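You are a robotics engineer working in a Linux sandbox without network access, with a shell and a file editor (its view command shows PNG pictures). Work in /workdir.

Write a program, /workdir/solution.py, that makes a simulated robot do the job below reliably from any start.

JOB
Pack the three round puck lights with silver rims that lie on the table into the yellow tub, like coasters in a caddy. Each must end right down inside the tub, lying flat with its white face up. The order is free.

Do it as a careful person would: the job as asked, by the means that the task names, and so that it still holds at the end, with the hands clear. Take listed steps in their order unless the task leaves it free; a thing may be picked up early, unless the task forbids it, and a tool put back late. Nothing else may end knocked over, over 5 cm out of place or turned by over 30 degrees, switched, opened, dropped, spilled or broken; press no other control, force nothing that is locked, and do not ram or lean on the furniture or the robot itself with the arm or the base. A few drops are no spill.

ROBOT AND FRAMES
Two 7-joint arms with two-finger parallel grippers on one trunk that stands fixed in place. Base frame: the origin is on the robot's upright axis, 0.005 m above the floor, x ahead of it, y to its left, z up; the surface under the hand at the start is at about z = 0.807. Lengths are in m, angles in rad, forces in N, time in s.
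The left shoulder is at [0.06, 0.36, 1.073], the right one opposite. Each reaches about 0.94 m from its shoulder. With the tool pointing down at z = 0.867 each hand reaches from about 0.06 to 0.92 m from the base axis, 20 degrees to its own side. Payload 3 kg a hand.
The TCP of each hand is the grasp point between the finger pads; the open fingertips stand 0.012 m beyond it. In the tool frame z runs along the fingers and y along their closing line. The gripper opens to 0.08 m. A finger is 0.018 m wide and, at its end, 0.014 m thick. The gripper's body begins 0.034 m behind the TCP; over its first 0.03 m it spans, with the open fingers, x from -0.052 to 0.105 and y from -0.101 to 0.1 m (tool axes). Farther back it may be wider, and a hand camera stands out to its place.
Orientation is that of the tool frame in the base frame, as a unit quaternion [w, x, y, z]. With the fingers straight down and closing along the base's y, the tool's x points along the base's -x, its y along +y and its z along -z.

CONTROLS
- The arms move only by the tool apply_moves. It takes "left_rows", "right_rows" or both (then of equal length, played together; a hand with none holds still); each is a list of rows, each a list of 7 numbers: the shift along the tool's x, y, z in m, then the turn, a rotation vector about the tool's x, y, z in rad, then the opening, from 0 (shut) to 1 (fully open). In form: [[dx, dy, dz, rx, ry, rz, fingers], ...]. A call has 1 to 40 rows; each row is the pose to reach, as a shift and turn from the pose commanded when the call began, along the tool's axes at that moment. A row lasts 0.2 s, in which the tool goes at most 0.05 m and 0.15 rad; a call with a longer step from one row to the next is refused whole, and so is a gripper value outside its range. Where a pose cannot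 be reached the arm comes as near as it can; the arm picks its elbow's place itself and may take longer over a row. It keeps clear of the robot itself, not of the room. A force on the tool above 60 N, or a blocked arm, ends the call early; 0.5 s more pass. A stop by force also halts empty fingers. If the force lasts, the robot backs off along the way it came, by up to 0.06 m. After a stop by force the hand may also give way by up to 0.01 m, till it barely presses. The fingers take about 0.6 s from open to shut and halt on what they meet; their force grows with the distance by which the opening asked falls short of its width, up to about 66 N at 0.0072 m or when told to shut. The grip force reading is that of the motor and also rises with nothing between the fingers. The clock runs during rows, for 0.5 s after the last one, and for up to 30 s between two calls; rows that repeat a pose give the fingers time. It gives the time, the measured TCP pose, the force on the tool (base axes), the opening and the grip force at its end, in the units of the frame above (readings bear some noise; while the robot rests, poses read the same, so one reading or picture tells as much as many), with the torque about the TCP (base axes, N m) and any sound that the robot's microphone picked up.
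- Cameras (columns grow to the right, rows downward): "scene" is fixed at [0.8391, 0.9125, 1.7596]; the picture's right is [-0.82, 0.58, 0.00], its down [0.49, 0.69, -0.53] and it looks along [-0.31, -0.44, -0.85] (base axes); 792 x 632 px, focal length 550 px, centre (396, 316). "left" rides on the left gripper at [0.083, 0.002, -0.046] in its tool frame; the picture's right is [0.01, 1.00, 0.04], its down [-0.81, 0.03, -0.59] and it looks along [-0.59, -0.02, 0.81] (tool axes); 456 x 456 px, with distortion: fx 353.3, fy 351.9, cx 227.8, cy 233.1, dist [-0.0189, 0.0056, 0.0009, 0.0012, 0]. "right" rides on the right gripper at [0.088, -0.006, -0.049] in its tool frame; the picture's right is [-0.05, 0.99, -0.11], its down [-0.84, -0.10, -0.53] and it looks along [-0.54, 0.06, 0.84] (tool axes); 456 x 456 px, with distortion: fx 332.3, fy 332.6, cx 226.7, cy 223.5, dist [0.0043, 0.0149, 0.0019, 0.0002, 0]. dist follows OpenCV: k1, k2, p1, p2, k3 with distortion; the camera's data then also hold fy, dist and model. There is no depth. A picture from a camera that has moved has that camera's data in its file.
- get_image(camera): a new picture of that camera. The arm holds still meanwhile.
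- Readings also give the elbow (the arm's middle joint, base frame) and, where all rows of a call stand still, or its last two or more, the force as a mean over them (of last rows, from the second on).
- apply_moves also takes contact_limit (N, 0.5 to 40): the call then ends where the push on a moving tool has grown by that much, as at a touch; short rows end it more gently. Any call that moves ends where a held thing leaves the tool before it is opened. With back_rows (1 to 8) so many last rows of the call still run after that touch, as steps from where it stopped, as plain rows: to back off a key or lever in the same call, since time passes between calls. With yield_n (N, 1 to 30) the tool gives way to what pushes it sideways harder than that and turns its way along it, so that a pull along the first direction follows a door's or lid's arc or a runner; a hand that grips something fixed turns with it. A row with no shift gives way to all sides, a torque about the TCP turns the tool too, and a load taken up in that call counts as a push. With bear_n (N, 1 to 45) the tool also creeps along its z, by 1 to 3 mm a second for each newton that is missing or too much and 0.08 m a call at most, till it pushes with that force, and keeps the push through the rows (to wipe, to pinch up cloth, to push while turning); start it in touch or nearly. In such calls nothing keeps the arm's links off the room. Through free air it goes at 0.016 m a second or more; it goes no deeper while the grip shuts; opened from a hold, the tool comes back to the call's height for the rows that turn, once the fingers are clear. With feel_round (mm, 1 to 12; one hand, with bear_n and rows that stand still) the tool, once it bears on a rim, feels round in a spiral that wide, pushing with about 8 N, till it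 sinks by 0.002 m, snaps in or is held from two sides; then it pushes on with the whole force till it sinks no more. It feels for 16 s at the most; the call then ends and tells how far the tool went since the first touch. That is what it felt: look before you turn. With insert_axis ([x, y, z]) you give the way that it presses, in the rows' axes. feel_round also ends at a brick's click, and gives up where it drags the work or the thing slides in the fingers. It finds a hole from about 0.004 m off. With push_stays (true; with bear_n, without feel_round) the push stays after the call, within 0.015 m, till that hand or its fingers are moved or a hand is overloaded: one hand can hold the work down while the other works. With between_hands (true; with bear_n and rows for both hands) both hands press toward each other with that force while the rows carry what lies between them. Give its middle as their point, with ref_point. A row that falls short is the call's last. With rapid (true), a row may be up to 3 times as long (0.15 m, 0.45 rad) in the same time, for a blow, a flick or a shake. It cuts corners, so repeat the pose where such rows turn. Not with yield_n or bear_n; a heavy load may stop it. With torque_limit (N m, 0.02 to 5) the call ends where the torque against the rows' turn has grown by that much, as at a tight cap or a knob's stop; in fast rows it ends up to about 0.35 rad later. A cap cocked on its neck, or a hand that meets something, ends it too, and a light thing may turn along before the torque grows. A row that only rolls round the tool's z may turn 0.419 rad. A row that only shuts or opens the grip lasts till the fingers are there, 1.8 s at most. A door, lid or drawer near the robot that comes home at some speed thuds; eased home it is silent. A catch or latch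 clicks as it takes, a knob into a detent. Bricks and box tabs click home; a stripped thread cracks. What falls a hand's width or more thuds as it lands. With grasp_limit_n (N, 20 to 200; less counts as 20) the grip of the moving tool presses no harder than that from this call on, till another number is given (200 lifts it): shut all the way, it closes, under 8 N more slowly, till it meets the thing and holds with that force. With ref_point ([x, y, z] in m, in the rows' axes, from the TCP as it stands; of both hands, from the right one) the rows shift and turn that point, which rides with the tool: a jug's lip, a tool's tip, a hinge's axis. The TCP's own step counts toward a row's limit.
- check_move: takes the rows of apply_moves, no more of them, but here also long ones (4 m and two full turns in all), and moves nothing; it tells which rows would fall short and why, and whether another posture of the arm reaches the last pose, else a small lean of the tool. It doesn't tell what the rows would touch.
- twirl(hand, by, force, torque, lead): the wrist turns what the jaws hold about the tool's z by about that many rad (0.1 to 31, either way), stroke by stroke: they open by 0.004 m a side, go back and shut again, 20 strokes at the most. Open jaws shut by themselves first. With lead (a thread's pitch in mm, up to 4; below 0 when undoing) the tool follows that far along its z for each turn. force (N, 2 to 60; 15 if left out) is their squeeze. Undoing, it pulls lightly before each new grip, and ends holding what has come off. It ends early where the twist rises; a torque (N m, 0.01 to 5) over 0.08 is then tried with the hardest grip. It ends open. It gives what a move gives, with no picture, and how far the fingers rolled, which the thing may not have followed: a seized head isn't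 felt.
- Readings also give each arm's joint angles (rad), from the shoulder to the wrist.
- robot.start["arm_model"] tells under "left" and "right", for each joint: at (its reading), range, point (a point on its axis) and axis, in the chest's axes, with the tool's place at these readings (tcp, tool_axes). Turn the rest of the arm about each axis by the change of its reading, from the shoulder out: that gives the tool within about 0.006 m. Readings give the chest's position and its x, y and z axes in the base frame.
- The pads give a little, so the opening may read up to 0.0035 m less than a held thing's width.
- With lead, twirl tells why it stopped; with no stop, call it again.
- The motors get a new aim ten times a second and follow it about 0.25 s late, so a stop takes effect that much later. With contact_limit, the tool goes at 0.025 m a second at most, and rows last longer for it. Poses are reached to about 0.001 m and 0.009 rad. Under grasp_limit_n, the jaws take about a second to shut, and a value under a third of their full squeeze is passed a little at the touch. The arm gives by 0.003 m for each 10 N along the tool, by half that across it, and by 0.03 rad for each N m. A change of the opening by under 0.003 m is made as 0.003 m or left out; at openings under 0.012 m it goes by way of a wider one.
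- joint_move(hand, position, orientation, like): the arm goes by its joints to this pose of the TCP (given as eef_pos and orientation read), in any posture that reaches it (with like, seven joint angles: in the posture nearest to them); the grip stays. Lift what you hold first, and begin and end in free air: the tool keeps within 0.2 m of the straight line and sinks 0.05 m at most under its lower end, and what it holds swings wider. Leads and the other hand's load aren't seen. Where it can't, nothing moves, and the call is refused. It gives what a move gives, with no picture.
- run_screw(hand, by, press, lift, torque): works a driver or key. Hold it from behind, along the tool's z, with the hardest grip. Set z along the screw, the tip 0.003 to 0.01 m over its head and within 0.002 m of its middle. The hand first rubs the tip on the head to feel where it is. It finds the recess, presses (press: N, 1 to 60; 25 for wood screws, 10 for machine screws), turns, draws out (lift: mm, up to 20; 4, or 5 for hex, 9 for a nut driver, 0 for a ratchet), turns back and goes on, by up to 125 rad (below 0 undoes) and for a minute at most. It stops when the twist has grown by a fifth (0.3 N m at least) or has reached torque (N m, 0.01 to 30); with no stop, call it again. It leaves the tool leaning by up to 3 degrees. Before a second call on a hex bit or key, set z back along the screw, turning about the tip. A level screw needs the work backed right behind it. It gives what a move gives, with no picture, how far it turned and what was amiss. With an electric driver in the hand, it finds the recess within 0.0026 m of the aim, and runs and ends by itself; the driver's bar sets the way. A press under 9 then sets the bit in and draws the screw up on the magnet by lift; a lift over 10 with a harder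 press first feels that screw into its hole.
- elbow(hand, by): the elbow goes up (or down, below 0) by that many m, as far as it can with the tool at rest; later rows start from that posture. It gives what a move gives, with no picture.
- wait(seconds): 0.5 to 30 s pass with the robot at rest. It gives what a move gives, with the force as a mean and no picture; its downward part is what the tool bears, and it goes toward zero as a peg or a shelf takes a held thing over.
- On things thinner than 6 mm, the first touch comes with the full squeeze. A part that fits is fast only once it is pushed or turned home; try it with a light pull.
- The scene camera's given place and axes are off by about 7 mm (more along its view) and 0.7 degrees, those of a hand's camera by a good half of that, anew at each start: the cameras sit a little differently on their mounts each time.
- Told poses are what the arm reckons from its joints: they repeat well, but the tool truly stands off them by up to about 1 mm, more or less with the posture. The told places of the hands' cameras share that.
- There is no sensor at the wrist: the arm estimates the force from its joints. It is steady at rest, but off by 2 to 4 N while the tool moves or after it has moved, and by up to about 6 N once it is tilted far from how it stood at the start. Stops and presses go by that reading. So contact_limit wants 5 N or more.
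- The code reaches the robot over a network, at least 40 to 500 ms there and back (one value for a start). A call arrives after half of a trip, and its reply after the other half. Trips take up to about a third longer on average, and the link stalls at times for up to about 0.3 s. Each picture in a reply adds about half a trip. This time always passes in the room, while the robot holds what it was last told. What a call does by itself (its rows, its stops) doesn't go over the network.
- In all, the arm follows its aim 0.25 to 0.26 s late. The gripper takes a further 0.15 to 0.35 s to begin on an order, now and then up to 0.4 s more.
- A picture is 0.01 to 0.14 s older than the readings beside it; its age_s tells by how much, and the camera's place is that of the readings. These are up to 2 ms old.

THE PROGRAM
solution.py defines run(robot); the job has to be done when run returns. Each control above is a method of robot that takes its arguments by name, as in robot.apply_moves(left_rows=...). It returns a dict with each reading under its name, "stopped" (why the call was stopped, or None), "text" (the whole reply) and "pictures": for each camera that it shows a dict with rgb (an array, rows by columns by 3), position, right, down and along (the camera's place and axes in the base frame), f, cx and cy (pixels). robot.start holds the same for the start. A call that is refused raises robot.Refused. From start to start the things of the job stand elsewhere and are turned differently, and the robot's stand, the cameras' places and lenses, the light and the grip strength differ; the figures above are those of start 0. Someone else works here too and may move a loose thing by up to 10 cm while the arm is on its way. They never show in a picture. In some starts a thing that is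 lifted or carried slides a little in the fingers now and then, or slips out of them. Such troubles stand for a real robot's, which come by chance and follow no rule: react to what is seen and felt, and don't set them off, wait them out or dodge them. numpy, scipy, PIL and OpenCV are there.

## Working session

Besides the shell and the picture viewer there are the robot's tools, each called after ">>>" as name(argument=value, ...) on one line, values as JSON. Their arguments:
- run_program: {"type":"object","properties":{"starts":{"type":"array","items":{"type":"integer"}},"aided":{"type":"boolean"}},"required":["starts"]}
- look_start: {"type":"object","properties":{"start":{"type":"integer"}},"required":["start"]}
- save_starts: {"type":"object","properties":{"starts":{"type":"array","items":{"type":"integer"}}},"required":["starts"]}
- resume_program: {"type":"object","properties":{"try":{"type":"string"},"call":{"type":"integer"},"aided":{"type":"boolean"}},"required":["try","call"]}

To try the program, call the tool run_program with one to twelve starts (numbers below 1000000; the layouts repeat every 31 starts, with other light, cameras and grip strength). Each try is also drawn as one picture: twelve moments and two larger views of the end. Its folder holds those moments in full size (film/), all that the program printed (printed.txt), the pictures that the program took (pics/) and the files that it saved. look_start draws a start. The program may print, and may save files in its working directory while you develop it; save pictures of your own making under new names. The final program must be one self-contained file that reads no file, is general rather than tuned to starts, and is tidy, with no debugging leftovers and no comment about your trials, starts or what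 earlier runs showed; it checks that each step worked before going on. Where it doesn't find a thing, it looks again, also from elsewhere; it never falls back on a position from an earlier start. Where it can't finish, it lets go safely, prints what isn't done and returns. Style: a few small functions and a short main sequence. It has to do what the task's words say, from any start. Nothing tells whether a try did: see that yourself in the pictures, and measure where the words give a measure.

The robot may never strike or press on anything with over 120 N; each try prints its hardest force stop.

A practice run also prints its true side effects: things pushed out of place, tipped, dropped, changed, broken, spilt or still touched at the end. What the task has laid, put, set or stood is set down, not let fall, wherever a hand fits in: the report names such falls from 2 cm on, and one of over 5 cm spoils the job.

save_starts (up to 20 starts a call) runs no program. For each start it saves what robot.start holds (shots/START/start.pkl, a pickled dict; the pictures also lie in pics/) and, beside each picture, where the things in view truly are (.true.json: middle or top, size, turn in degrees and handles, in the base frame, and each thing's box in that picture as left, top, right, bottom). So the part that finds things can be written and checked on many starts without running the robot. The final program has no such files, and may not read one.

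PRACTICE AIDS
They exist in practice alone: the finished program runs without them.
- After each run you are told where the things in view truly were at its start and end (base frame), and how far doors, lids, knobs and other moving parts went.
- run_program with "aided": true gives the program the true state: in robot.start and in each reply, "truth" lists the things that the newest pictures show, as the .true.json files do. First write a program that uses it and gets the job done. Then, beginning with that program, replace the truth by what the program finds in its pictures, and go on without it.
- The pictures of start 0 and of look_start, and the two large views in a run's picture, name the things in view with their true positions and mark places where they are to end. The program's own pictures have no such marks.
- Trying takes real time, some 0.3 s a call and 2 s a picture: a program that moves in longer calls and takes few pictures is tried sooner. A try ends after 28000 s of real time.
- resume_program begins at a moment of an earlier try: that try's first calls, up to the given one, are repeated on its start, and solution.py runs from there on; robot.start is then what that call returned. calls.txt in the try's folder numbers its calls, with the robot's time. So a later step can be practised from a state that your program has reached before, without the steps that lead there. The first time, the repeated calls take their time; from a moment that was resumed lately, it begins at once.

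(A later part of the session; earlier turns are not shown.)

```bash
cd /workdir && cat main.py
```

```text
"""Pack the three puck lights, white face up, into the yellow tub.

The scene camera gives rough places, the hand cameras exact ones. Each puck is gripped
across its rim and lowered level into the tub's mouth as far as the fingers fit.
A hand's pose is [x, y, z, yaw, lean]; a positive lean points the fingers ahead.
"""
from contextlib import suppress
from dataclasses import dataclass, replace
from functools import cached_property
from itertools import product

import cv2
import numpy as np
from numpy.linalg import norm
from scipy import ndimage
from scipy.optimize import least_squares
from scipy.spatial.transform import Rotation

PUCKS = 3
PUCK_HEIGHT = 0.37      # in puck radii
TUB_HEIGHT = 1.42       # in tub radii
TUB_FLOOR = 0.004
CLUTTER_HEIGHT = 0.042  # loose things on the table are no taller
TRAVEL_HEIGHT = 0.115   # over the table
UP = np.array([0, 0, 1.0, 0, 0])
TURNS = np.radians(np.arange(-100, 101, 10))     # yaws, from the line shoulder to target
FACINGS = np.radians(np.arange(-65, 65.1, 0.5))  # ways in which the cabinets may lie

# Wanted views: turn, lean, angle between the line of sight and the fingers, distance.
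WIDE_VIEW = (0, 0, 30, 0.45)
FAR_VIEWS = [(-25, 0, 28, 0.36), (25, 0, 28, 0.36)]
NEAR_VIEWS = [(0, 20, 28, 0.30), (-40, 0, 36, 0.22), (40, 0, 20, 0.20), (0, -10, 25, 0.20)]
TUB_VIEWS = [(-70, -10, 26, 0.15), (0, -10, 20, 0.15), (70, -10, 26, 0.15)]

# The hand as balls (x, y, z, radius) in the tool frame.
FINGERS = [(0, s * y, z, r) for s in (-1, 1)
           for y, z, r in ((0.047, 0.005, 0.011), (0.051, -0.009, 0.012), (0.057, -0.024, 0.014))]
HAND = ([(0, y, -0.057, 0.026) for y in np.linspace(-0.08, 0.08, 9)]
        + [(0, y, -0.1, 0.036) for y in np.linspace(-0.07, 0.07, 5)]
        + [(0, 0, z, 0.052) for z in (-0.14, -0.2, -0.26)]
        + [(-0.032, 0, -0.055, 0.024), (0.092, 0, -0.062, 0.022), (0.06, 0, -0.09, 0.015)])


class Setback(Exception):
    """A step did not work out."""


def ramp(x, low, high):
    return np.clip((x - low) / (high - low), 0, 1)


def unit(vectors):
    return vectors / norm(vectors, axis=-1, keepdims=True)


def ring(count):
    turn = np.arange(count) * 2 * np.pi / count
    return np.c_[np.cos(turn), np.sin(turn), np.zeros(count)]


def grid(centre, half, cell):
    """Level grid of points around centre."""
    x, y = (np.arange(-h, h, cell) for h in np.broadcast_to(half, 2))
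    return np.stack(np.broadcast_arrays(x[:, None], y, 0.0), -1) + centre


def risk(gap, wanted, least, weight):
    """Cost of a gap: none while it is as wide as wanted, endless below the least."""
    return np.where(gap > least, weight * ramp(gap, wanted, least), np.inf)


def attitude(poses):
    return Rotation.from_euler("ZY", np.stack([poses[..., 3], np.pi - poses[..., 4]], -1))


# ---------------------------------------------------------------- seeing

class Mount:
    """How far a camera sits off its told place and axes, and how well that is known."""

    def __init__(self):
        self.error = np.zeros(6)
        self.trust = np.diag(1 / np.repeat([0.003, 0.006], 3))


class Picture:
    """An undistorted picture. on_table is a point near which it shows the table's colour."""

    def __init__(self, data, mount, on_table):
        self.mount, self.on_table = mount, np.array(on_table)
        self.told_place = np.array(data["position"], float)
        self.told_axes = Rotation.from_matrix(np.c_[data["right"], data["down"], data["along"]])
        self.lens = np.array([[data["f"], 0, data["cx"]], [0, data.get("fy", data["f"]), data["cy"]], [0, 0, 1]])
        rgb = np.asarray(data["rgb"], np.float32)
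        maps = cv2.initUndistortRectifyMap(self.lens, np.array(data.get("dist", [0] * 5), float), None,
                                           self.lens, rgb.shape[1::-1], cv2.CV_32FC1)
        rgb = cv2.remap(rgb, *maps, cv2.INTER_LINEAR, borderMode=cv2.BORDER_REPLICATE)
        r, g, b = cv2.split(np.log(cv2.GaussianBlur(rgb, (0, 0), 1.0) + 8))
        self.red, self.yellow, self.light = r - g, g - b, (r + g + b) / 3

    def camera(self, error=None):
        error = self.mount.error if error is None else error
        return (self.told_place + self.told_axes.apply(error[:3]),
                (self.told_axes * Rotation.from_rotvec(error[3:])).as_matrix())

    def project(self, points, error=None):
        place, axes = self.camera(error)
        seen = (points - place) @ axes @ self.lens.T
        return seen[..., :2] / np.maximum(seen[..., 2:], 1e-6)

    def sample(self, layer, points, outside=np.nan):
        u, v = np.moveaxis(self.project(points), -1, 0)
        return ndimage.map_coordinates(layer, [v, u], np.float32, order=1, cval=outside)

    @cached_property
    def tint(self):
        """Redness and yellowness beyond the table's, which takes out the colour cast."""
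        spots = grid(self.on_table, 0.8, 0.005).reshape(-1, 3)
        weights = (norm(spots - self.on_table, axis=1) ** 2 + 0.01) ** -3
        red, yellow = (self.sample(layer, spots, 0) for layer in (self.red, self.yellow))
        counts, reds, yellows = np.histogram2d(red, yellow, 40, [[0.1, 0.5], [0.2, 0.7]], weights=weights)
        i, j = ndimage.maximum_position(ndimage.gaussian_filter(counts, 2.5, mode="constant"))
        return self.red - float(reds[i:i + 2].mean()), self.yellow - float(yellows[j:j + 2].mean())

    @cached_property
    def bare(self):
        """Where bare table shows. Shiny sides mirror it, so edges beside a thing count to the thing."""
        red, yellow = (cv2.GaussianBlur(layer, (0, 0), 1.0) for layer in self.tint)
        warm, hue = red + yellow, 1.4 * red - 0.8 * yellow
        odd = ndimage.binary_opening(np.hypot(warm / np.where(warm > 0, 0.26, 0.2), hue / 0.13) > 1, iterations=3)
        edges = np.hypot(*np.gradient(cv2.GaussianBlur(cv2.medianBlur(self.light, 5), (0, 0), 1.0))) > 0.045
        things = odd | edges & ndimage.binary_dilation(odd, iterations=18)
        return ~(things | ndimage.binary_closing(things, iterations=4))

    def line_votes(self):
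        """For each of FACINGS, how much long straight edge runs level and square to it."""
        grey = np.clip((self.light - 2) * 70, 0, 255).astype(np.uint8)
        ends = cv2.createLineSegmentDetector().detect(grey)[0].reshape(-1, 2, 2)
        rays = np.insert(ends, 2, 1, axis=2) @ np.linalg.inv(self.lens).T @ self.camera()[1].T
        x, y, _ = np.cross(rays[:, 0], rays[:, 1]).T
        lengths = np.maximum(norm(ends[:, 0] - ends[:, 1], axis=1) - 30, 0)
        return np.exp(-(np.sin(FACINGS[:, None] - np.arctan2(y, x)) / 0.04) ** 2) @ lengths


@dataclass
class Kind:
    """How a round thing shows: its mask in a picture, its radii and how much of its outline counts."""
    name: str
    mask: callable
    radii: tuple
    far_side_only: bool
    least_score: float
    noise: float


PUCK = Kind("puck", lambda p: ramp(-sum(p.tint), 0.08, 0.3), (0.027, 0.042), False, 0.6, 0.0003)
TUB = Kind("tub", lambda p: ramp(p.tint[1], 0.12, 0.5), (0.034, 0.066), True, 0.35, 0.0007)
ROUGH_TUB = Kind("tub", lambda p: ramp(p.yellow, 0.65, 1.0), (0.036, 0.062), True, 0.2, 0.01)
MOUTH = Kind("tub's mouth", lambda p: -1.5 * p.light, (0.034, 0.062), False, 0.3, 0.001)
STACK = Kind("packed puck", lambda p: 1.5 * p.light, (0.024, 0.044), False, 0.6, 0.0007)


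@dataclass
class Disc:
    """A level circle: a puck's top or the tub's rim."""
    centre: np.ndarray
    radius: float
    score: float = 1.0


def find_discs(picture, kind, around, half, cell=0.002):
    """Circles of this kind on the level plane through around, the most complete first."""
    spots = grid(around, half, cell)
    flat = picture.sample(kind.mask(picture), spots)
    gx, gy = (np.nan_to_num(ndimage.gaussian_filter(flat, 1.0, order, truncate=2.5)) for order in ((1, 0), (0, 1)))
    size = np.hypot(gx, gy) + 1e-6
    strength = np.minimum(size / 0.25, 1)
    if kind.far_side_only:
        away = unit(spots[..., :2] - picture.told_place[:2])
        strength *= (gx * away[..., 0] + gy * away[..., 1]) / size < 0.5
    ways = ring(32)[:, :2].astype(np.float32)
    edges = [strength * ramp(-(gx * x + gy * y) / size, 0.88, 0.97) for x, y in ways]
    radii = np.arange(*kind.radii, cell / 2)
    scores = np.array([sum(np.roll(edge, -np.rint(way * r / cell).astype(int), (0, 1))
                           for edge, way in zip(edges, ways)) for r in radii]) / len(ways)
    best = scores.max(0)
    peaks = np.argwhere((best > 0.2) & (best == ndimage.maximum_filter(best, int(0.08 / cell))))
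    discs = [Disc(spots[i, j], radii[scores[:, i, j].argmax()], best[i, j]) for i, j in peaks]
    return sorted(discs, key=lambda disc: -disc.score)


def trace(picture, kind, disc):
    """The disc fitted closely to its outline in the picture."""
    ways = ring(96)
    if kind.far_side_only:
        ways = ways[ways[:, :2] @ unit(disc.centre[:2] - picture.told_place[:2]) > -0.4]
    radii = disc.radius + np.linspace(-0.005, 0.005, 51)
    spokes = disc.centre + ways[:, None] * radii[:, None]
    drop = np.nan_to_num(-ndimage.gaussian_filter1d(picture.sample(kind.mask(picture), spokes), 3, order=1))
    outline = spokes[np.arange(len(ways)), drop.argmax(1), :2][drop.max(1) >= 0.4 * drop.max()]
    fit = least_squares(lambda c: norm(outline - c[:2], axis=1) - c[2], [*disc.centre[:2], disc.radius],
                        loss="cauchy", f_scale=0.0007)
    return Disc(np.r_[fit.x[:2], disc.centre[2]], fit.x[2], disc.score)


def spot(picture, kind, around, within=0.16):
    """The disc of this kind nearest to a place, taken to lie at that height."""
    discs = [d for d in find_discs(picture, kind, around, within + 0.06)
             if d.score > kind.least_score and norm(d.centre - around) < within]
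    if not discs:
        raise Setback(f"no {kind.name} is seen near {np.round(around, 2)}")
    return trace(picture, kind, min(discs, key=lambda d: norm(d.centre - around) - 0.3 * d.score))


def triangulate(pictures, discs, kind):
    """One disc from its sightings by one hand camera; also refines that camera's mount."""
    mount, guess = pictures[0].mount, discs[-1].centre
    pixels = [p.project(d.centre) for p, d in zip(pictures, discs)]
    weights = [norm(guess - p.told_place) / p.lens[0, 0] / kind.noise for p in pictures]

    def misses(x):
        rays = [(p.project(x[:3], x[3:]) - pixel) * w for p, pixel, w in zip(pictures, pixels, weights)]
        return np.concatenate([*rays, mount.trust @ (x[3:] - mount.error), (x[:3] - guess) / 0.1])

    fit = least_squares(misses, np.r_[guess, mount.error], x_scale=0.001)
    if fit.cost > 25:
        raise Setback(f"the views of the {kind.name} disagree")
    spread = np.linalg.inv(fit.jac.T @ fit.jac)[3:, 3:]
    mount.error, mount.trust = fit.x[3:], np.linalg.cholesky(np.linalg.inv(spread)).T
    heights = [p.camera()[0][2] for p in pictures]
    radii = [d.radius * (h - fit.x[2]) / (h - d.centre[2]) for h, d in zip(heights, discs)]
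    return Disc(fit.x[:3], np.median(radii))


# ---------------------------------------------------------------- the workplace

class Bench:
    """What is known of the workplace: the table's height, the tub and the cabinets' front."""

    def __init__(self, height):
        self.height = height
        self.tub = None
        self.ahead, self.front = np.array([1.0, 0, 0]), 2.0

    def under(self, point):
        return np.r_[point[:2], self.height]

    def find_cabinets(self, pictures):
        """Their front runs with the drawers' and the table's edges, where the bare table ends."""
        facing = FACINGS[sum(picture.line_votes() for picture in pictures).argmax()]
        self.ahead = np.array([np.cos(facing), np.sin(facing), 0])
        spots = grid([0.7, 0, self.height], (0.6, 1.2), 0.005)
        seen = np.max([p.sample(p.bare.astype(np.float32), spots, -1) for p in pictures], 0)
        table = ndimage.binary_opening(seen > 0.5, iterations=5)
        covered = ndimage.binary_opening(abs(seen) < 0.5, iterations=8)
        onward = np.dstack(np.gradient(ndimage.gaussian_filter(covered.astype(float), 3))) + 1e-9
        border = covered & ndimage.binary_dilation(table, iterations=2) & (unit(onward) @ self.ahead[:2] > 0.9)
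        depths = spots[border] @ self.ahead
        if len(depths) > 20:
            close = abs(depths - depths[:, None]) < 0.05
            self.front = np.percentile(depths[close[close.sum(1).argmax()]], 35)

    def risk(self, centres, radii):
        """Cost of balls by their nearness to the tub and to the cabinets, whose drawers may be ajar."""
        cost = risk(self.front - centres @ self.ahead - radii, 0.075, 0.01, 8)
        if self.tub:
            off = centres - self.tub.centre
            beside = np.maximum(norm(off[..., :2], axis=-1) - self.tub.radius, 0)
            cost += risk(np.hypot(beside, np.maximum(off[..., 2], 0)) - radii, 0.02, 0.003, 3)
        return cost


class Clutter:
    """The low things around a puck: space counts as free where some picture shows table through it."""

    def __init__(self, bench, pictures, puck):
        self.top = bench.height + CLUTTER_HEIGHT
        self.views = []
        rim = puck.centre + ring(32) * (puck.radius + 0.004)
        body = np.r_[rim, rim - [0, 0, PUCK_HEIGHT * puck.radius]]
        for picture in pictures:
            bare = picture.bare.astype(np.uint8)
            cv2.fillConvexPoly(bare, cv2.convexHull(picture.project(body).round().astype(np.int32)), 1)
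            self.views.append((picture, ndimage.distance_transform_edt(np.pad(bare, 1))[1:-1, 1:-1]))

    def risk(self, centres, radii):
        gaps = [picture.sample(pixels, centres, 0) * norm(centres - picture.told_place, axis=-1) / picture.lens[0, 0]
                for picture, pixels in self.views]
        return np.where(centres[..., 2] - radii > self.top, 0, risk(np.max(gaps, 0) - radii, 0.01, -0.002, 2.5))


# ---------------------------------------------------------------- moving

class Arm:
    def __init__(self, robot, side, bench):
        self.robot, self.side, self.bench = robot, side, bench
        self.reply, self.fingers, self.mount = robot.start, 1.0, Mount()
        model = robot.start["arm_model"][side]
        joints = np.array(model["point"])
        self.shoulder = joints[0] + robot.start["chest position"]
        self.span = norm(joints[3] - joints[0]) + norm(joints[4] - joints[3])
        tool = (joints[4] - model["tcp"]) @ np.transpose(model["tool_axes"])
        self.wrist_aside, self.wrist_back = norm(tool[:2]), -tool[2]
        self.eye = self.axes.inv().apply(robot.start["pictures"][side]["position"] - self.pose[:3])
        self.home = np.r_[self.shoulder[:2] * [1, 1.1] + [0.3, 0], bench.height + 0.3, 0, 0]

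    @property
    def axes(self):
        return Rotation.from_quat(np.roll(self.reply[self.side + "_orientation"], -1))

    @property
    def pose(self):
        x, y, z = self.axes.as_matrix().T
        return np.r_[self.reply[self.side + "_eef_pos"], np.arctan2(-y[0], y[1]), np.arctan2(-x[2], -z[2])]
< truncated lines 316-323 >
... wrist(self, poses):
        along = attitude(poses).apply([0, 0, 1])
        inward = self.shoulder - poses[:, :3]
        inward = unit(inward - along * np.sum(inward * along, 1, keepdims=True))
        return poses[:, :3] - self.wrist_back * along + self.wrist_aside * inward

    def strain(self, poses):
        """Cost of poses by how nearly they stretch, fold or wind up the arm."""
        distance = norm(self.wrist(poses) - self.shoulder, axis=1)
        slack = np.minimum(self.span - 0.005 - distance, distance - 0.215)
        return risk(slack, 0.03, 0, 2) + risk(np.pi - abs(poses[:, 3]), 0.3, 0.15, 1)

    def risk(self, poses, obstacles, balls=HAND + FINGERS):
        """Cost of poses by how near they bring hand and forearm to the obstacles."""
        balls = np.array(balls)
        hand = poses[:, None, :3] + np.einsum("pij,bj->pbi", attitude(poses).as_matrix(), balls[:, :3])
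        wrist = self.wrist(poses)[:, None]
        forearm = wrist + unit(self.shoulder + [0, 0, 0.2] - wrist) * np.array([[0], [0.07], [0.14], [0.21]])
        return obstacles.risk(np.hstack([hand, forearm]), np.r_[balls[:, 3], [0.06] * 4]).max(1)

    def rows(self, poses):
        back = self.axes.inv()
        rows = np.c_[back.apply(poses[:, :3] - self.pose[:3]), (back * attitude(poses)).as_rotvec()]
        return {self.side + "_rows": [[*row, self.fingers] for row in rows.tolist()]}

    def reaches(self, poses):
        return "fall short" not in self.robot.check_move(**self.rows(poses))["text"]

    def follow(self, poses, step=0.035, **options):
        """Go through the poses; tells whether the robot stopped on the way."""
        poses = np.vstack([self.pose, poses])
        steps = np.diff(poses, axis=0)
        time = np.r_[0, np.cumsum(np.maximum(norm(steps[:, :3], axis=1) / step, norm(steps[:, 3:], axis=1) / 0.13))]
        ticks = np.linspace(0, time[-1], int(time[-1]) + 2)[1:]
        poses = np.transpose([np.interp(ticks, time, column) for column in poses.T])
        for part in np.array_split(poses, len(poses) // 23 + 1):
            try:
                self.reply = self.robot.apply_moves(**self.rows(part), **options)
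            except self.robot.Refused as refusal:
                raise Setback(refusal) from refusal
            if self.reply["stopped"]:
                return True
        return False

    def move(self, poses, **options):
        if self.follow(poses, **options):
            raise Setback(self.reply["stopped"])
        miss = self.pose - np.atleast_2d(poses)[-1]
        if norm(miss[:3]) > 0.008 or norm(np.sin(miss[3:])) > 0.05:
            raise Setback(f"the {self.side} hand fell short")

    def creep(self, poses):
        """Move slowly, and give up on meeting anything."""
        self.move(poses, step=0.01, contact_limit=10)

    def touch_down(self, pose, play=0.006):
        """Lower the hand to a light touch, which has to come about at the pose."""
        touched = self.follow(pose + np.outer([play, -play - 0.003], UP), step=0.004, contact_limit=6)
        if not touched or self.pose[2] > pose[2] + play:
            raise Setback("the touch did not come at the expected height")

    def grip(self, fingers):
        self.fingers = fingers
        self.reply = self.robot.apply_moves(**self.rows(np.tile(self.pose, (2, 1))))

    def look(self, at):
        reply = self.robot.get_image(camera=self.side)
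        return Picture(reply["pictures"][self.side], self.mount, self.bench.under(at))

    def route(self, goal):
        """A way to the goal that bows away from the cabinets as far as the turning hand needs."""
        share = np.linspace(0, 1, 17)[:, None]
        line = self.pose + (goal - self.pose) * np.c_[share, share, share, ramp(share, 0.15, 0.85).repeat(2, 1)]
        ways = []
        for bow in (0, 0.04, 0.08, 0.14):
            out = (line[:, :3] - bow * np.sin(np.pi * share) * self.bench.ahead - self.shoulder)[:, :2]
            far = norm(out, axis=1, keepdims=True)
            way = np.c_[self.shoulder[:2] + out / far * np.maximum(far, min(0.32, far[0, 0], far[-1, 0])), line[:, 2:]]
            ways.append((self.risk(way, self.bench).clip(0, 20).sum() + 10 * bow, way[1:]))
        return min(ways, key=lambda way: way[0])[1]

    def above(self, pose):
        """The pose raised to travel height and drawn back from the cabinets."""
        raised = np.r_[pose[:2], max(pose[2], self.bench.height + TRAVEL_HEIGHT), pose[3:]]
        options = raised - np.outer(np.arange(0, 0.09, 0.01), np.r_[self.bench.ahead, 0, 0])
        return options[self.risk(options, self.bench).argmin()]

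    def go_above_best(self, poses, costs, by=0.0):
        """Travel to above the cheapest pose that is in reach; gives that pose."""
        for pose in poses[np.argsort(costs)[:min(25, np.isfinite(costs).sum())]]:
            way = self.route(self.above(pose + by * UP))
            if self.reaches(np.vstack([way, pose])):
                self.move(way)
                return pose
        raise Setback(f"the {self.side} hand finds no clear pose")

    def rise(self):
        goal = self.above(self.pose)
        if goal[2] > self.pose[2] + 0.005:
            self.move([self.pose + 0.35 * (goal - self.pose) * UP, goal], step=0.025)

    def park(self):
        if norm(self.pose - self.home) > 0.03:
            with suppress(Setback):
                self.rise()
            with suppress(Setback):
                self.move(self.route(self.home))


def use(arms, *places):
    """The arm that best reaches all the places; the other one makes way."""
    arm, other = sorted(arms, key=lambda a: max(norm(place - a.shoulder) for place in places))
    other.park()
    return arm


# ---------------------------------------------------------------- finding

def view(arm, target, turn, lean, sight, distance):
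    """A picture of the target from the clear pose nearest to the wanted view."""
    options = np.array(list(product(TURNS, np.radians([-10, 0, 10, 20, 30]), distance + np.arange(5) * 0.04)))
    poses = np.c_[np.zeros((len(options), 3)), arm.heading(target) + options[:, 0], options[:, 1]]
    line = np.array([-np.sin(np.radians(sight)), 0, np.cos(np.radians(sight))])
    poses[:, :3] = target - attitude(poses).apply(arm.eye + options[:, 2:] * line)
    costs = abs(options - [np.radians(turn), np.radians(lean), distance]) @ [1.5, 1.5, 5]
    costs += arm.strain(poses) + 3 * arm.risk(poses, arm.bench)
    arm.go_above_best(poses, np.where(poses[:, 2] > arm.bench.height + TRAVEL_HEIGHT, costs, np.inf))
    return arm.look(target)


def survey(arm, kind, guess, views):
    """Locate a disc from several sides; gives it and the pictures."""
    pictures, discs = [], []
    for wanted in views:
        pictures.append(view(arm, guess, *wanted))
        discs.append(spot(pictures[-1], kind, guess))
        guess = discs[-1].centre
    return triangulate(pictures, discs, kind), pictures


def sightings(arms, kind, height):
    """Places where such a disc may be: by the scene camera, then by hand cameras all along the table."""
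    bench = arms[0].bench
    middle = bench.under(bench.tub.centre if bench.tub else [0.6, 0])
    lift = np.array([0, 0, height])
    for arm in arms:
        arm.park()
    picture = Picture(arms[0].robot.get_image(camera="scene")["pictures"]["scene"], Mount(), middle)
    discs = find_discs(picture, kind, bench.under([0.6, 0]) + lift, (0.5, 1.15), 0.003)
    yield from (disc.centre for disc in discs[:6] if disc.score > 0.6 * kind.least_score)
    middle += bench.ahead * (min(bench.front, 0.95) - 0.25 - middle @ bench.ahead)
    for aside in (0, 0.3, 0.6, -0.3, -0.6):
        place = middle + aside * np.cross([0, 0, 1], bench.ahead)
        with suppress(Setback):
            discs = find_discs(view(use(arms, place), place, *WIDE_VIEW), kind, place + lift, 0.4, 0.003)
            yield from (disc.centre for disc in discs if disc.score > 0.8 * kind.least_score)


def find_tub(arms, bench):
    """Locate the tub, and with it the table's height and the cabinets."""
    for guess in sightings(arms, ROUGH_TUB, 0.07):
        seen = [Picture(a.robot.start["pictures"][a.side], a.mount, bench.under(guess)) for a in arms]
        bench.find_cabinets(seen)
        with suppress(Setback):
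            arm = use(arms, guess)
            for views in (FAR_VIEWS, NEAR_VIEWS):
                tub, pictures = survey(arm, TUB, guess, views)
                guess, bench.height = tub.centre, tub.centre[2] - TUB_HEIGHT * tub.radius
                seen += pictures
                bench.find_cabinets(seen)
            return tub
    raise Setback("the tub is not found")


def find_puck(arms, bench):
    """A puck outside the tub that a hand can get at: that arm, the puck and what lies around it."""
    for guess in sightings(arms, PUCK, 0.012):
        if norm((guess - bench.tub.centre)[:2]) > 1.3 * bench.tub.radius:
            with suppress(Setback):
                arm = use(arms, guess, bench.tub.centre)
                puck, pictures = survey(arm, PUCK, guess, NEAR_VIEWS)
                clutter = Clutter(bench, pictures, puck)
                return arm, puck, choose_hold(arm, puck, clutter)
    raise Setback("no further puck is found within reach")


def count_packed(arm, puck):
    """How many pucks lie in the tub, by the height of the top one."""
    tub, pictures = survey(arm, TUB, arm.bench.tub.centre, TUB_VIEWS)
    arm.bench.tub.centre[:2] = tub.centre[:2]
    middle = tub.centre - [0, 0, 0.6 * TUB_HEIGHT * tub.radius]
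    top = triangulate(pictures, [spot(p, STACK, middle, within=0.025) for p in pictures], STACK)
    depth = arm.bench.tub.centre[2] - arm.bench.height - TUB_FLOOR
    return (depth - tub.centre[2] + top.centre[2]) / (PUCK_HEIGHT * puck.radius)


# ---------------------------------------------------------------- handling

def tip_depth(lean):
    """How far the fingertips reach below the TCP."""
    return 0.0125 * np.cos(lean) + 0.009 * abs(np.sin(lean))


def poses_at(arm, point, leans):
    """Poses with the fingertips at the point, and their costs: upright and unturned ones are cheapest."""
    turn, lean = np.array(list(product(TURNS, np.radians(leans)))).T
    poses = np.c_[point + np.outer(tip_depth(lean), [0, 0, 1]), arm.heading(point) + turn, lean]
    return poses, arm.strain(poses) + 2 * abs(lean) + 0.3 * abs(turn)


@dataclass
class Hold:
    """Poses in which to take hold of a puck; with a shift, it is to be drawn that way, not gripped."""
    poses: np.ndarray
    costs: np.ndarray
    shift: np.ndarray = None


def grips(arm, centre, clutter):
    poses, costs = poses_at(arm, arm.bench.under(centre), (0, 10, 18, 24, 30))
    costs += arm.risk(poses, arm.bench) + np.maximum(arm.risk(poses, clutter), arm.risk(poses + 0.012 * UP, clutter))
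    return Hold(poses, costs)


def choose_hold(arm, puck, clutter):
    """Grip the puck where it lies, unless there is much more room a little way off."""
    grip = grips(arm, puck.centre, clutter)
    plans = [(grip.costs.min() - 8, grip)]
    middle = puck.centre - [0, 0, PUCK_HEIGHT * puck.radius / 2]
    for way, length in product(ring(16), (0.02, 0.035, 0.05)) if plans[0][0] > 0 else ():
        lead = middle + puck.radius * ring(24)[ring(24) @ way > 0.1]
        bumps = clutter.risk(lead + way * np.linspace(0.006, length, 5)[:, None, None], 0.002).max()
        poses, costs = poses_at(arm, puck.centre + 0.55 * puck.radius * way, (0, 15, 25, 32, 38))
        shift = np.r_[way * length, 0, 0]
        for things in (arm.bench, clutter):
            costs += np.maximum(arm.risk(poses, things, HAND), arm.risk(poses + shift, things, HAND))
        then = min(grips(arm, puck.centre + shift[:3], clutter).costs.min(), 20)
        plans.append((0.3 * costs.min() + bumps + then, Hold(poses, costs, shift)))
    cost, hold = min(plans, key=lambda plan: plan[0])
    if cost == np.inf:
        raise Setback("a puck lies where the hand cannot get at it")
    return hold


def draw_out(arm, puck, hold):
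    """Draw the puck over the table with shut fingertips."""
    pose = arm.go_above_best(hold.poses, hold.costs)
    spot(arm.look(puck.centre), PUCK, puck.centre, within=0.008)
    arm.grip(0.0)
    arm.creep(pose + 0.02 * UP)
    arm.touch_down(pose)
    arm.follow(arm.pose - 0.0015 * UP + np.outer([0, 1], hold.shift), step=0.004)
    arm.rise()


def pick(arm, puck, hold):
    """Grip the puck across its rim with the fingertips just off the table; gives that pose."""
    pose = arm.go_above_best(hold.poses, hold.costs)
    spot(arm.look(puck.centre), PUCK, puck.centre, within=0.008)
    arm.creep(pose + 0.035 * UP)
    pose[:2] = spot(arm.look(puck.centre), PUCK, puck.centre, within=0.008).centre[:2]
    arm.creep(pose + 0.02 * UP)
    arm.touch_down(pose)
    table = arm.pose[2] - tip_depth(pose[4])
    arm.move(arm.pose + 0.001 * UP)
    arm.grip(0.0)
    if not arm.holds(puck):
        raise Setback("the fingers missed the puck")
    arm.bench.height = table
    arm.look(puck.centre)
    return arm.pose


def put_in_tub(arm, puck):
    """Carry the puck level to the tub, lower it till the fingers meet the rim, and let go."""
    tub = arm.bench.tub
    arm.rise()
    poses, costs = poses_at(arm, tub.centre, [np.degrees(arm.pose[4])])
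    pose = arm.go_above_best(poses, costs + arm.risk(poses + 0.06 * UP, arm.bench), by=0.06)
    tub.centre = spot(arm.look(tub.centre), TUB, tub.centre, within=0.02).centre
    pose[:2] = tub.centre[:2]
    arm.creep(pose + 0.015 * UP)
    spot(arm.look(tub.centre), replace(MOUTH, radii=(tub.radius - 0.005, tub.radius)), tub.centre, within=0.007)
    arm.touch_down(pose, play=0.012)
    arm.move(arm.pose + 0.001 * UP)
    arm.grip(1.0)
    arm.rise()


def set_down(arm, pose):
    arm.rise()
    arm.move(arm.route(arm.above(pose)))
    arm.creep(pose + 0.035 * UP)
    arm.touch_down(pose, play=0.025)


def pack(arm, puck, hold):
    pose = pick(arm, puck, hold)
    try:
        put_in_tub(arm, puck)
    except Setback:
        if arm.holds(puck):
            set_down(arm, pose)
            arm.bench.tub = None
        raise


def run(robot):
    bench = Bench((robot.start["left_eef_pos"][2] + robot.start["right_eef_pos"][2]) / 2 - 0.3)
    arms = [Arm(robot, side, bench) for side in ("left", "right")]
    packed = 0
    for _ in range(9):
        try:
            bench.tub = bench.tub or find_tub(arms, bench)
            arm, puck, hold = find_puck(arms, bench)
            if hold.shift is None:
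                pack(arm, puck, hold)
                packed += 1
                count_packed(arm, puck)
            else:
                draw_out(arm, puck, hold)
        except Setback as setback:
            print("Setback:", setback)
        for arm in arms:
            if arm.fingers < 1:
                arm.grip(1.0)
            arm.park()
        if packed == PUCKS:
            return
    print(f"Not done: {packed} of {PUCKS} puck lights lie in the tub.")
```

```bash
cd /workdir && cat debug_tail.py mk.sh brief.sh show.py rp.py tl.py; ls runs
```

```text
# ======== debugging hooks (practice only)
import functools as _ft, time as _time, traceback as _tb
np.set_printoptions(precision=4, suppress=True, linewidth=200)
_S = {"n": 0, "t": 0, "truth": [], "pic": 0}
def _tr():
    return ' '.join(('P' if t['name'][0]=='p' else 'T')+str(t['centre']).replace(' ','')+(('/%s'%t.get('tilt','skew')) if t.get('tilt',1) else '') for t in _S['truth'] if t['name'] in ('puck light','yellow tub'))
class _Proxy:
    def __init__(s, r): s._r=r; s.start=r.start; s.Refused=r.Refused
    def __getattr__(s, k):
        f=getattr(s._r,k)
        def g(**kw):
            out=f(**kw); _S['n']+=1; _S['t']=out.get('t',_S['t'])
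            if out.get('truth'): _S['truth']=out['truth']
            if k=='get_image':
                import pickle
                c=kw['camera']; d=dict(out['pictures'][c]); d['rgb']=cv2.imencode('.png',np.asarray(d['rgb']))[1]
                pickle.dump(dict(data=d,cam=c,truth=out.get('truth'),reply=_S.get('reply')),open('p%03d_%s.pkl'%(_S['n'],c),'wb'))
            elif k!='check_move':
                _S['reply']={a:b for a,b in out.items() if a not in('pictures','truth')}
                side=kw.get('hand') or ('left' if 'left_rows' in kw else 'right')
                extra=[l for l in out['text'].split('\n') if not l.startswith(('left','right','chest','t:','stopped'))]
                print('      #%d t=%.1f %s'%(_S['n'],_S['t'],side[0]),out[side+'_eef_pos'],'F',out[side+'_force'],'op',out[side+'_opening'],'q',out[side+'_joint angles'],(out['stopped'] or '')[:110],*extra)
            elif 'fall short' in out['text']: print('      check:',out['text'][:60],'...',out['text'][-150:])
            return out
        return g
def _wrap(name, show):
    f=globals().get(name)
    if f is None: return
    @_ft.wraps(f)
    def g(*a,**k):
        n=_S['n']
        try: out=f(*a,**k)
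        except Setback as e:
            print('  !',name,'#%d-%d'%(n,_S['n']),e,'|',_tr()); raise
        print('  >',name,'#%d-%d'%(n,_S['n']),show(a,out),'|',_tr()); return out
    globals()[name]=g
_wrap('spot',lambda a,o:(a[1].name,o.centre,round(float(o.radius),4),round(float(o.score),2)))
_ls=least_squares
def least_squares(*a,**k):
    r=_ls(*a,**k); _S['cost']=r.cost; return r
_wrap('triangulate',lambda a,o:(a[2].name,o.centre,round(float(o.radius),4),'cost %.1f'%_S['cost'],a[0][0].mount.error))
_wrap('choose_hold',lambda a,o:(a[0].side,np.degrees(o.poses[o.costs.argmin(),3:]).round(),'cost %.2f'%o.costs.min(),o.shift,'front %.1f %.3f gap %.3f'%(np.degrees(np.arcsin(a[0].bench.ahead[1])),a[0].bench.front,a[0].bench.front-a[1].centre@a[0].bench.ahead)))
for _n in ('draw_out','pick','put_in_tub','set_down','turn_over'): _wrap(_n,lambda a,o:(o,'table %.4f'%a[0].bench.height))
for _n in ('count_packed','seat','face_up','find_tub','slide'): _wrap(_n,lambda a,o:o)
_run=run
def run(robot):
    t0=_time.process_time()
    try: _run(_Proxy(robot))
    except Exception: print('CRASH',_tb.format_exc())
    print('cpu %.0f'%(_time.process_time()-t0)); print(' '*3000)
#!/bin/sh
cd /workdir; cat main.py debug_tail.py > solution.py; python3 -c "import solution"
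#!/bin/sh
for d in runs/$1_start*; do echo "== $d"; grep -E '^  !|Setback|CRASH|Error|choose_hold|count_packed|Not done|draw_out|set_down|turn_over' $d/printed.txt | sed 's/ | .*//; s/array//g; s/np.float64//g' | cut -c1-170; done
import sys,glob
from rp import *; from mont import mont
run=sys.argv[1]; ims=[]
ns=sorted(int(f.split('/p')[-1][:3]) for f in glob.glob(f'runs/{run}/p*_*.pkl'))
for a in sys.argv[4:]:
    lo,hi=(list(map(int,a.split('-')))*2)[:2]
    for n in ns:
        if lo<=n<=hi:
            im=load(run,n).bgr; cv2.putText(im,str(n),(5,25),0,.9,(0,0,255),2); ims.append(im)
mont(ims,'v/a.png',int(sys.argv[2]),int(sys.argv[3]))
import pickle,glob,cv2,numpy as np, main as M, tl
def load(run,n,mount=None,on=None):
    f=glob.glob(f'runs/{run}/p{n:03d}_*.pkl')[0]; d=pickle.load(open(f,'rb')); D=dict(d['data']); D['rgb']=cv2.imdecode(D['rgb'],1)
    if on is None:
        a=np.array(D['along']); p=np.array(D['position']); z=tl.facts(int(run.split('start')[1])%31)[2]; on=p+a*(z-p[2])/a[2]
    P=M.Picture(D,mount or M.Mount(),on); P.data=D; P.info=d; P.bgr=D['rgb'][...,::-1].copy(); return P
def overlay(P):
    im=P.bgr.copy(); m=~P.bare; im[m]=(im[m]*0.5+[128,0,128]).clip(0,255); return im
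class FakeRobot:
    def __init__(s,n): s.start=tl.start(n)
import json,pickle,glob,numpy as np
def truth(s):
    out=[]
    for c in ('scene','left','right'):
        for t in json.load(open(f'shots/{s}/pics/000_{c}.true.json'))['things']:
            key=(t['name'],tuple(t.get('centre',t.get('top'))))
            if key not in [ (o['name'],tuple(o.get('centre',o.get('top')))) for o in out]: out.append(t)
    return out
def start(s): return pickle.load(open(f'shots/{s}/start.pkl','rb'))
def proj(p,X):
    d=np.asarray(X,float)-p['position']; z=d@np.array(p['along'])
    return np.stack([p['cx']+p['f']*(d@np.array(p['right']))/z, p['cy']+p.get('fy',p['f'])*(d@np.array(p['down']))/z],-1)
def facts(s):
    T=truth(s); P=[t for t in T if t['name']=='puck light']
    tub=[t for k in range(s%31,91,31) for t in truth(k) if t['name']=='yellow tub']
    if not tub:
        sp=[t for k in range(s%31,91,31) for t in truth(k) if t['name']=='spare pot'][0]; d=P[0]['size'][0]; z0=P[0]['foot_top_z'][0]
        tub=[dict(centre=[*sp['top'][:2],z0+d/2],size=[d*1.43,d*1.39,d],foot_top_z=[z0,z0+d])]
    return P,tub[0],P[0]['foot_top_z'][0]
def front(s):
    D=[t for k in range(s%31,91,31) for t in truth(k) if 'drawer' in t['name'] and t.get('handles')]
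    if not D: return None,None,None
    n=-np.mean([t['axis'] for t in D],0); n/=np.linalg.norm(n)
    H=np.array([np.array(t['handles'][0])+n*t['now'] for t in D])
    return n,float(np.mean(H@n)),H
003_start6
007_start19
008_start0
008_start19
008_start2
008_start26
009_start0
009_start19
009_start2
009_start23
009_start26
009_start4
010_start23
011_start0
011_start19
011_start23
012_start19
012_start4
013_start0
013_start19
013_start4
014_start13
014_start23
014_start35
014_start4
014_start6
```

```bash
cd /workdir && sed -n 312,326p main.py; ./brief.sh 009 | sed -n '/start26/,/start4/p'; ls runs/009_start26 | head -80
```

```text
    def pose(self):
        x, y, z = self.axes.as_matrix().T
        return np.r_[self.reply[self.side + "_eef_pos"], np.arctan2(-y[0], y[1]), np.arctan2(-x[2], -z[2])]

    def holds(self, puck):
        return self.fingers == 0 and abs(self.reply[self.side + "_opening"] - 2 * puck.radius) < 0.012

    def heading(self, point):
        return np.arctan2(point[1] - self.shoulder[1], point[0] - self.shoulder[0])

    def wrist(self, poses):
        along = attitude(poses).apply([0, 0, 1])
        inward = self.shoulder - poses[:, :3]
        inward = unit(inward - along * np.sum(inward * along, 1, keepdims=True))
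        return poses[:, :3] - self.wrist_back * along + self.wrist_aside * inward
== runs/009_start26
  > choose_hold #35-35 ('left', ([16.,  0.]), 'cost 0.10', None, 'front -40.0 0.728 gap 0.408')
  > count_packed #55-64 0.743752575219256
  > choose_hold #78-78 ('left', ([-27.,  38.]), 'cost 5.87', ([-0.0141,  0.0141,  0.    ,  0.    ,  0.    ]), 'front -40.0 0.728 gap 0.058')
  > draw_out #78-86 (None, 'table 0.9125')
  > choose_hold #101-101 ('left', ([-37.,  38.]), 'cost 4.13', ([-0.02,  0.  ,  0.  ,  0.  ,  0.  ]), 'front -40.0 0.728 gap 0.078')
  > draw_out #101-109 (None, 'table 0.9125')
  > choose_hold #124-124 ('left', ([-66.,   0.]), 'cost 0.00', None, 'front -40.0 0.728 gap 0.388')
  > count_packed #144-153 1.749046945708951
  > choose_hold #167-167 ('left', ([-17.,  38.]), 'cost 9.83', ([ 0.0185, -0.0077,  0.    ,  0.    ,  0.    ]), 'front -40.0 0.728 gap 0.094')
  > draw_out #167-175 (None, 'table 0.9126')
  > choose_hold #190-190 ('left', ([-16.,  38.]), 'cost 6.44', ([0.0141, 0.0141, 0.    , 0.    , 0.    ]), 'front -40.0 0.728 gap 0.085')
  > draw_out #190-198 (None, 'table 0.9126')
  > choose_hold #213-213 ('left', ([-27.,  38.]), 'cost 3.82', ([-0.0141, -0.0141,  0.    ,  0.    ,  0.    ]), 'front -40.0 0.728 gap 0.084')
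  > draw_out #213-221 (None, 'table 0.9126')
  > choose_hold #236-236 ('left', ([-16.,  38.]), 'cost 6.06', ([0.0141, 0.0141, 0.    , 0.    , 0.    ]), 'front -40.0 0.728 gap 0.086')
  > draw_out #236-244 (None, 'table 0.9126')
  > choose_hold #259-259 ('left', ([-28.,  38.]), 'cost 5.06', ([-0.0077, -0.0185,  0.    ,  0.    ,  0.    ]), 'front -40.0 0.728 gap 0.085')
  > draw_out #259-267 (None, 'table 0.9126')
Not done: 2 of 3 puck lights lie in the tub.
== runs/009_start4
calls.txt
film
film.png
p003_scene.pkl
p006_left.pkl
p009_left.pkl
p012_left.pkl
p015_left.pkl
p018_left.pkl
p021_left.pkl
p023_scene.pkl
p026_left.pkl
p029_left.pkl
p032_left.pkl
p035_left.pkl
p038_left.pkl
p040_left.pkl
p045_left.pkl
p049_left.pkl
p051_left.pkl
p058_left.pkl
p061_left.pkl
p064_left.pkl
p066_scene.pkl
p069_left.pkl
p072_left.pkl
p075_left.pkl
p078_left.pkl
p081_left.pkl
p089_scene.pkl
p092_left.pkl
p095_left.pkl
p098_left.pkl
p101_left.pkl
p104_left.pkl
p112_scene.pkl
p115_left.pkl
p118_left.pkl
p121_left.pkl
p124_left.pkl
p127_left.pkl
p129_left.pkl
p134_left.pkl
p138_left.pkl
p140_left.pkl
p147_left.pkl
p150_left.pkl
p153_left.pkl
p155_scene.pkl
p158_left.pkl
p161_left.pkl
p164_left.pkl
p167_left.pkl
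p170_left.pkl
p178_scene.pkl
p181_left.pkl
p184_left.pkl
p187_left.pkl
p190_left.pkl
p193_left.pkl
p201_scene.pkl
p204_left.pkl
p207_left.pkl
p210_left.pkl
p213_left.pkl
p216_left.pkl
p224_scene.pkl
p227_left.pkl
p230_left.pkl
p233_left.pkl
p236_left.pkl
p239_left.pkl
p247_scene.pkl
p250_left.pkl
p253_left.pkl
p256_left.pkl
p259_left.pkl
p262_left.pkl
pics
printed.txt
```

```bash
cd /workdir && python3 show.py 009_start26 4 400 69-78 158-167 204-213
```

```text
(no output)
```

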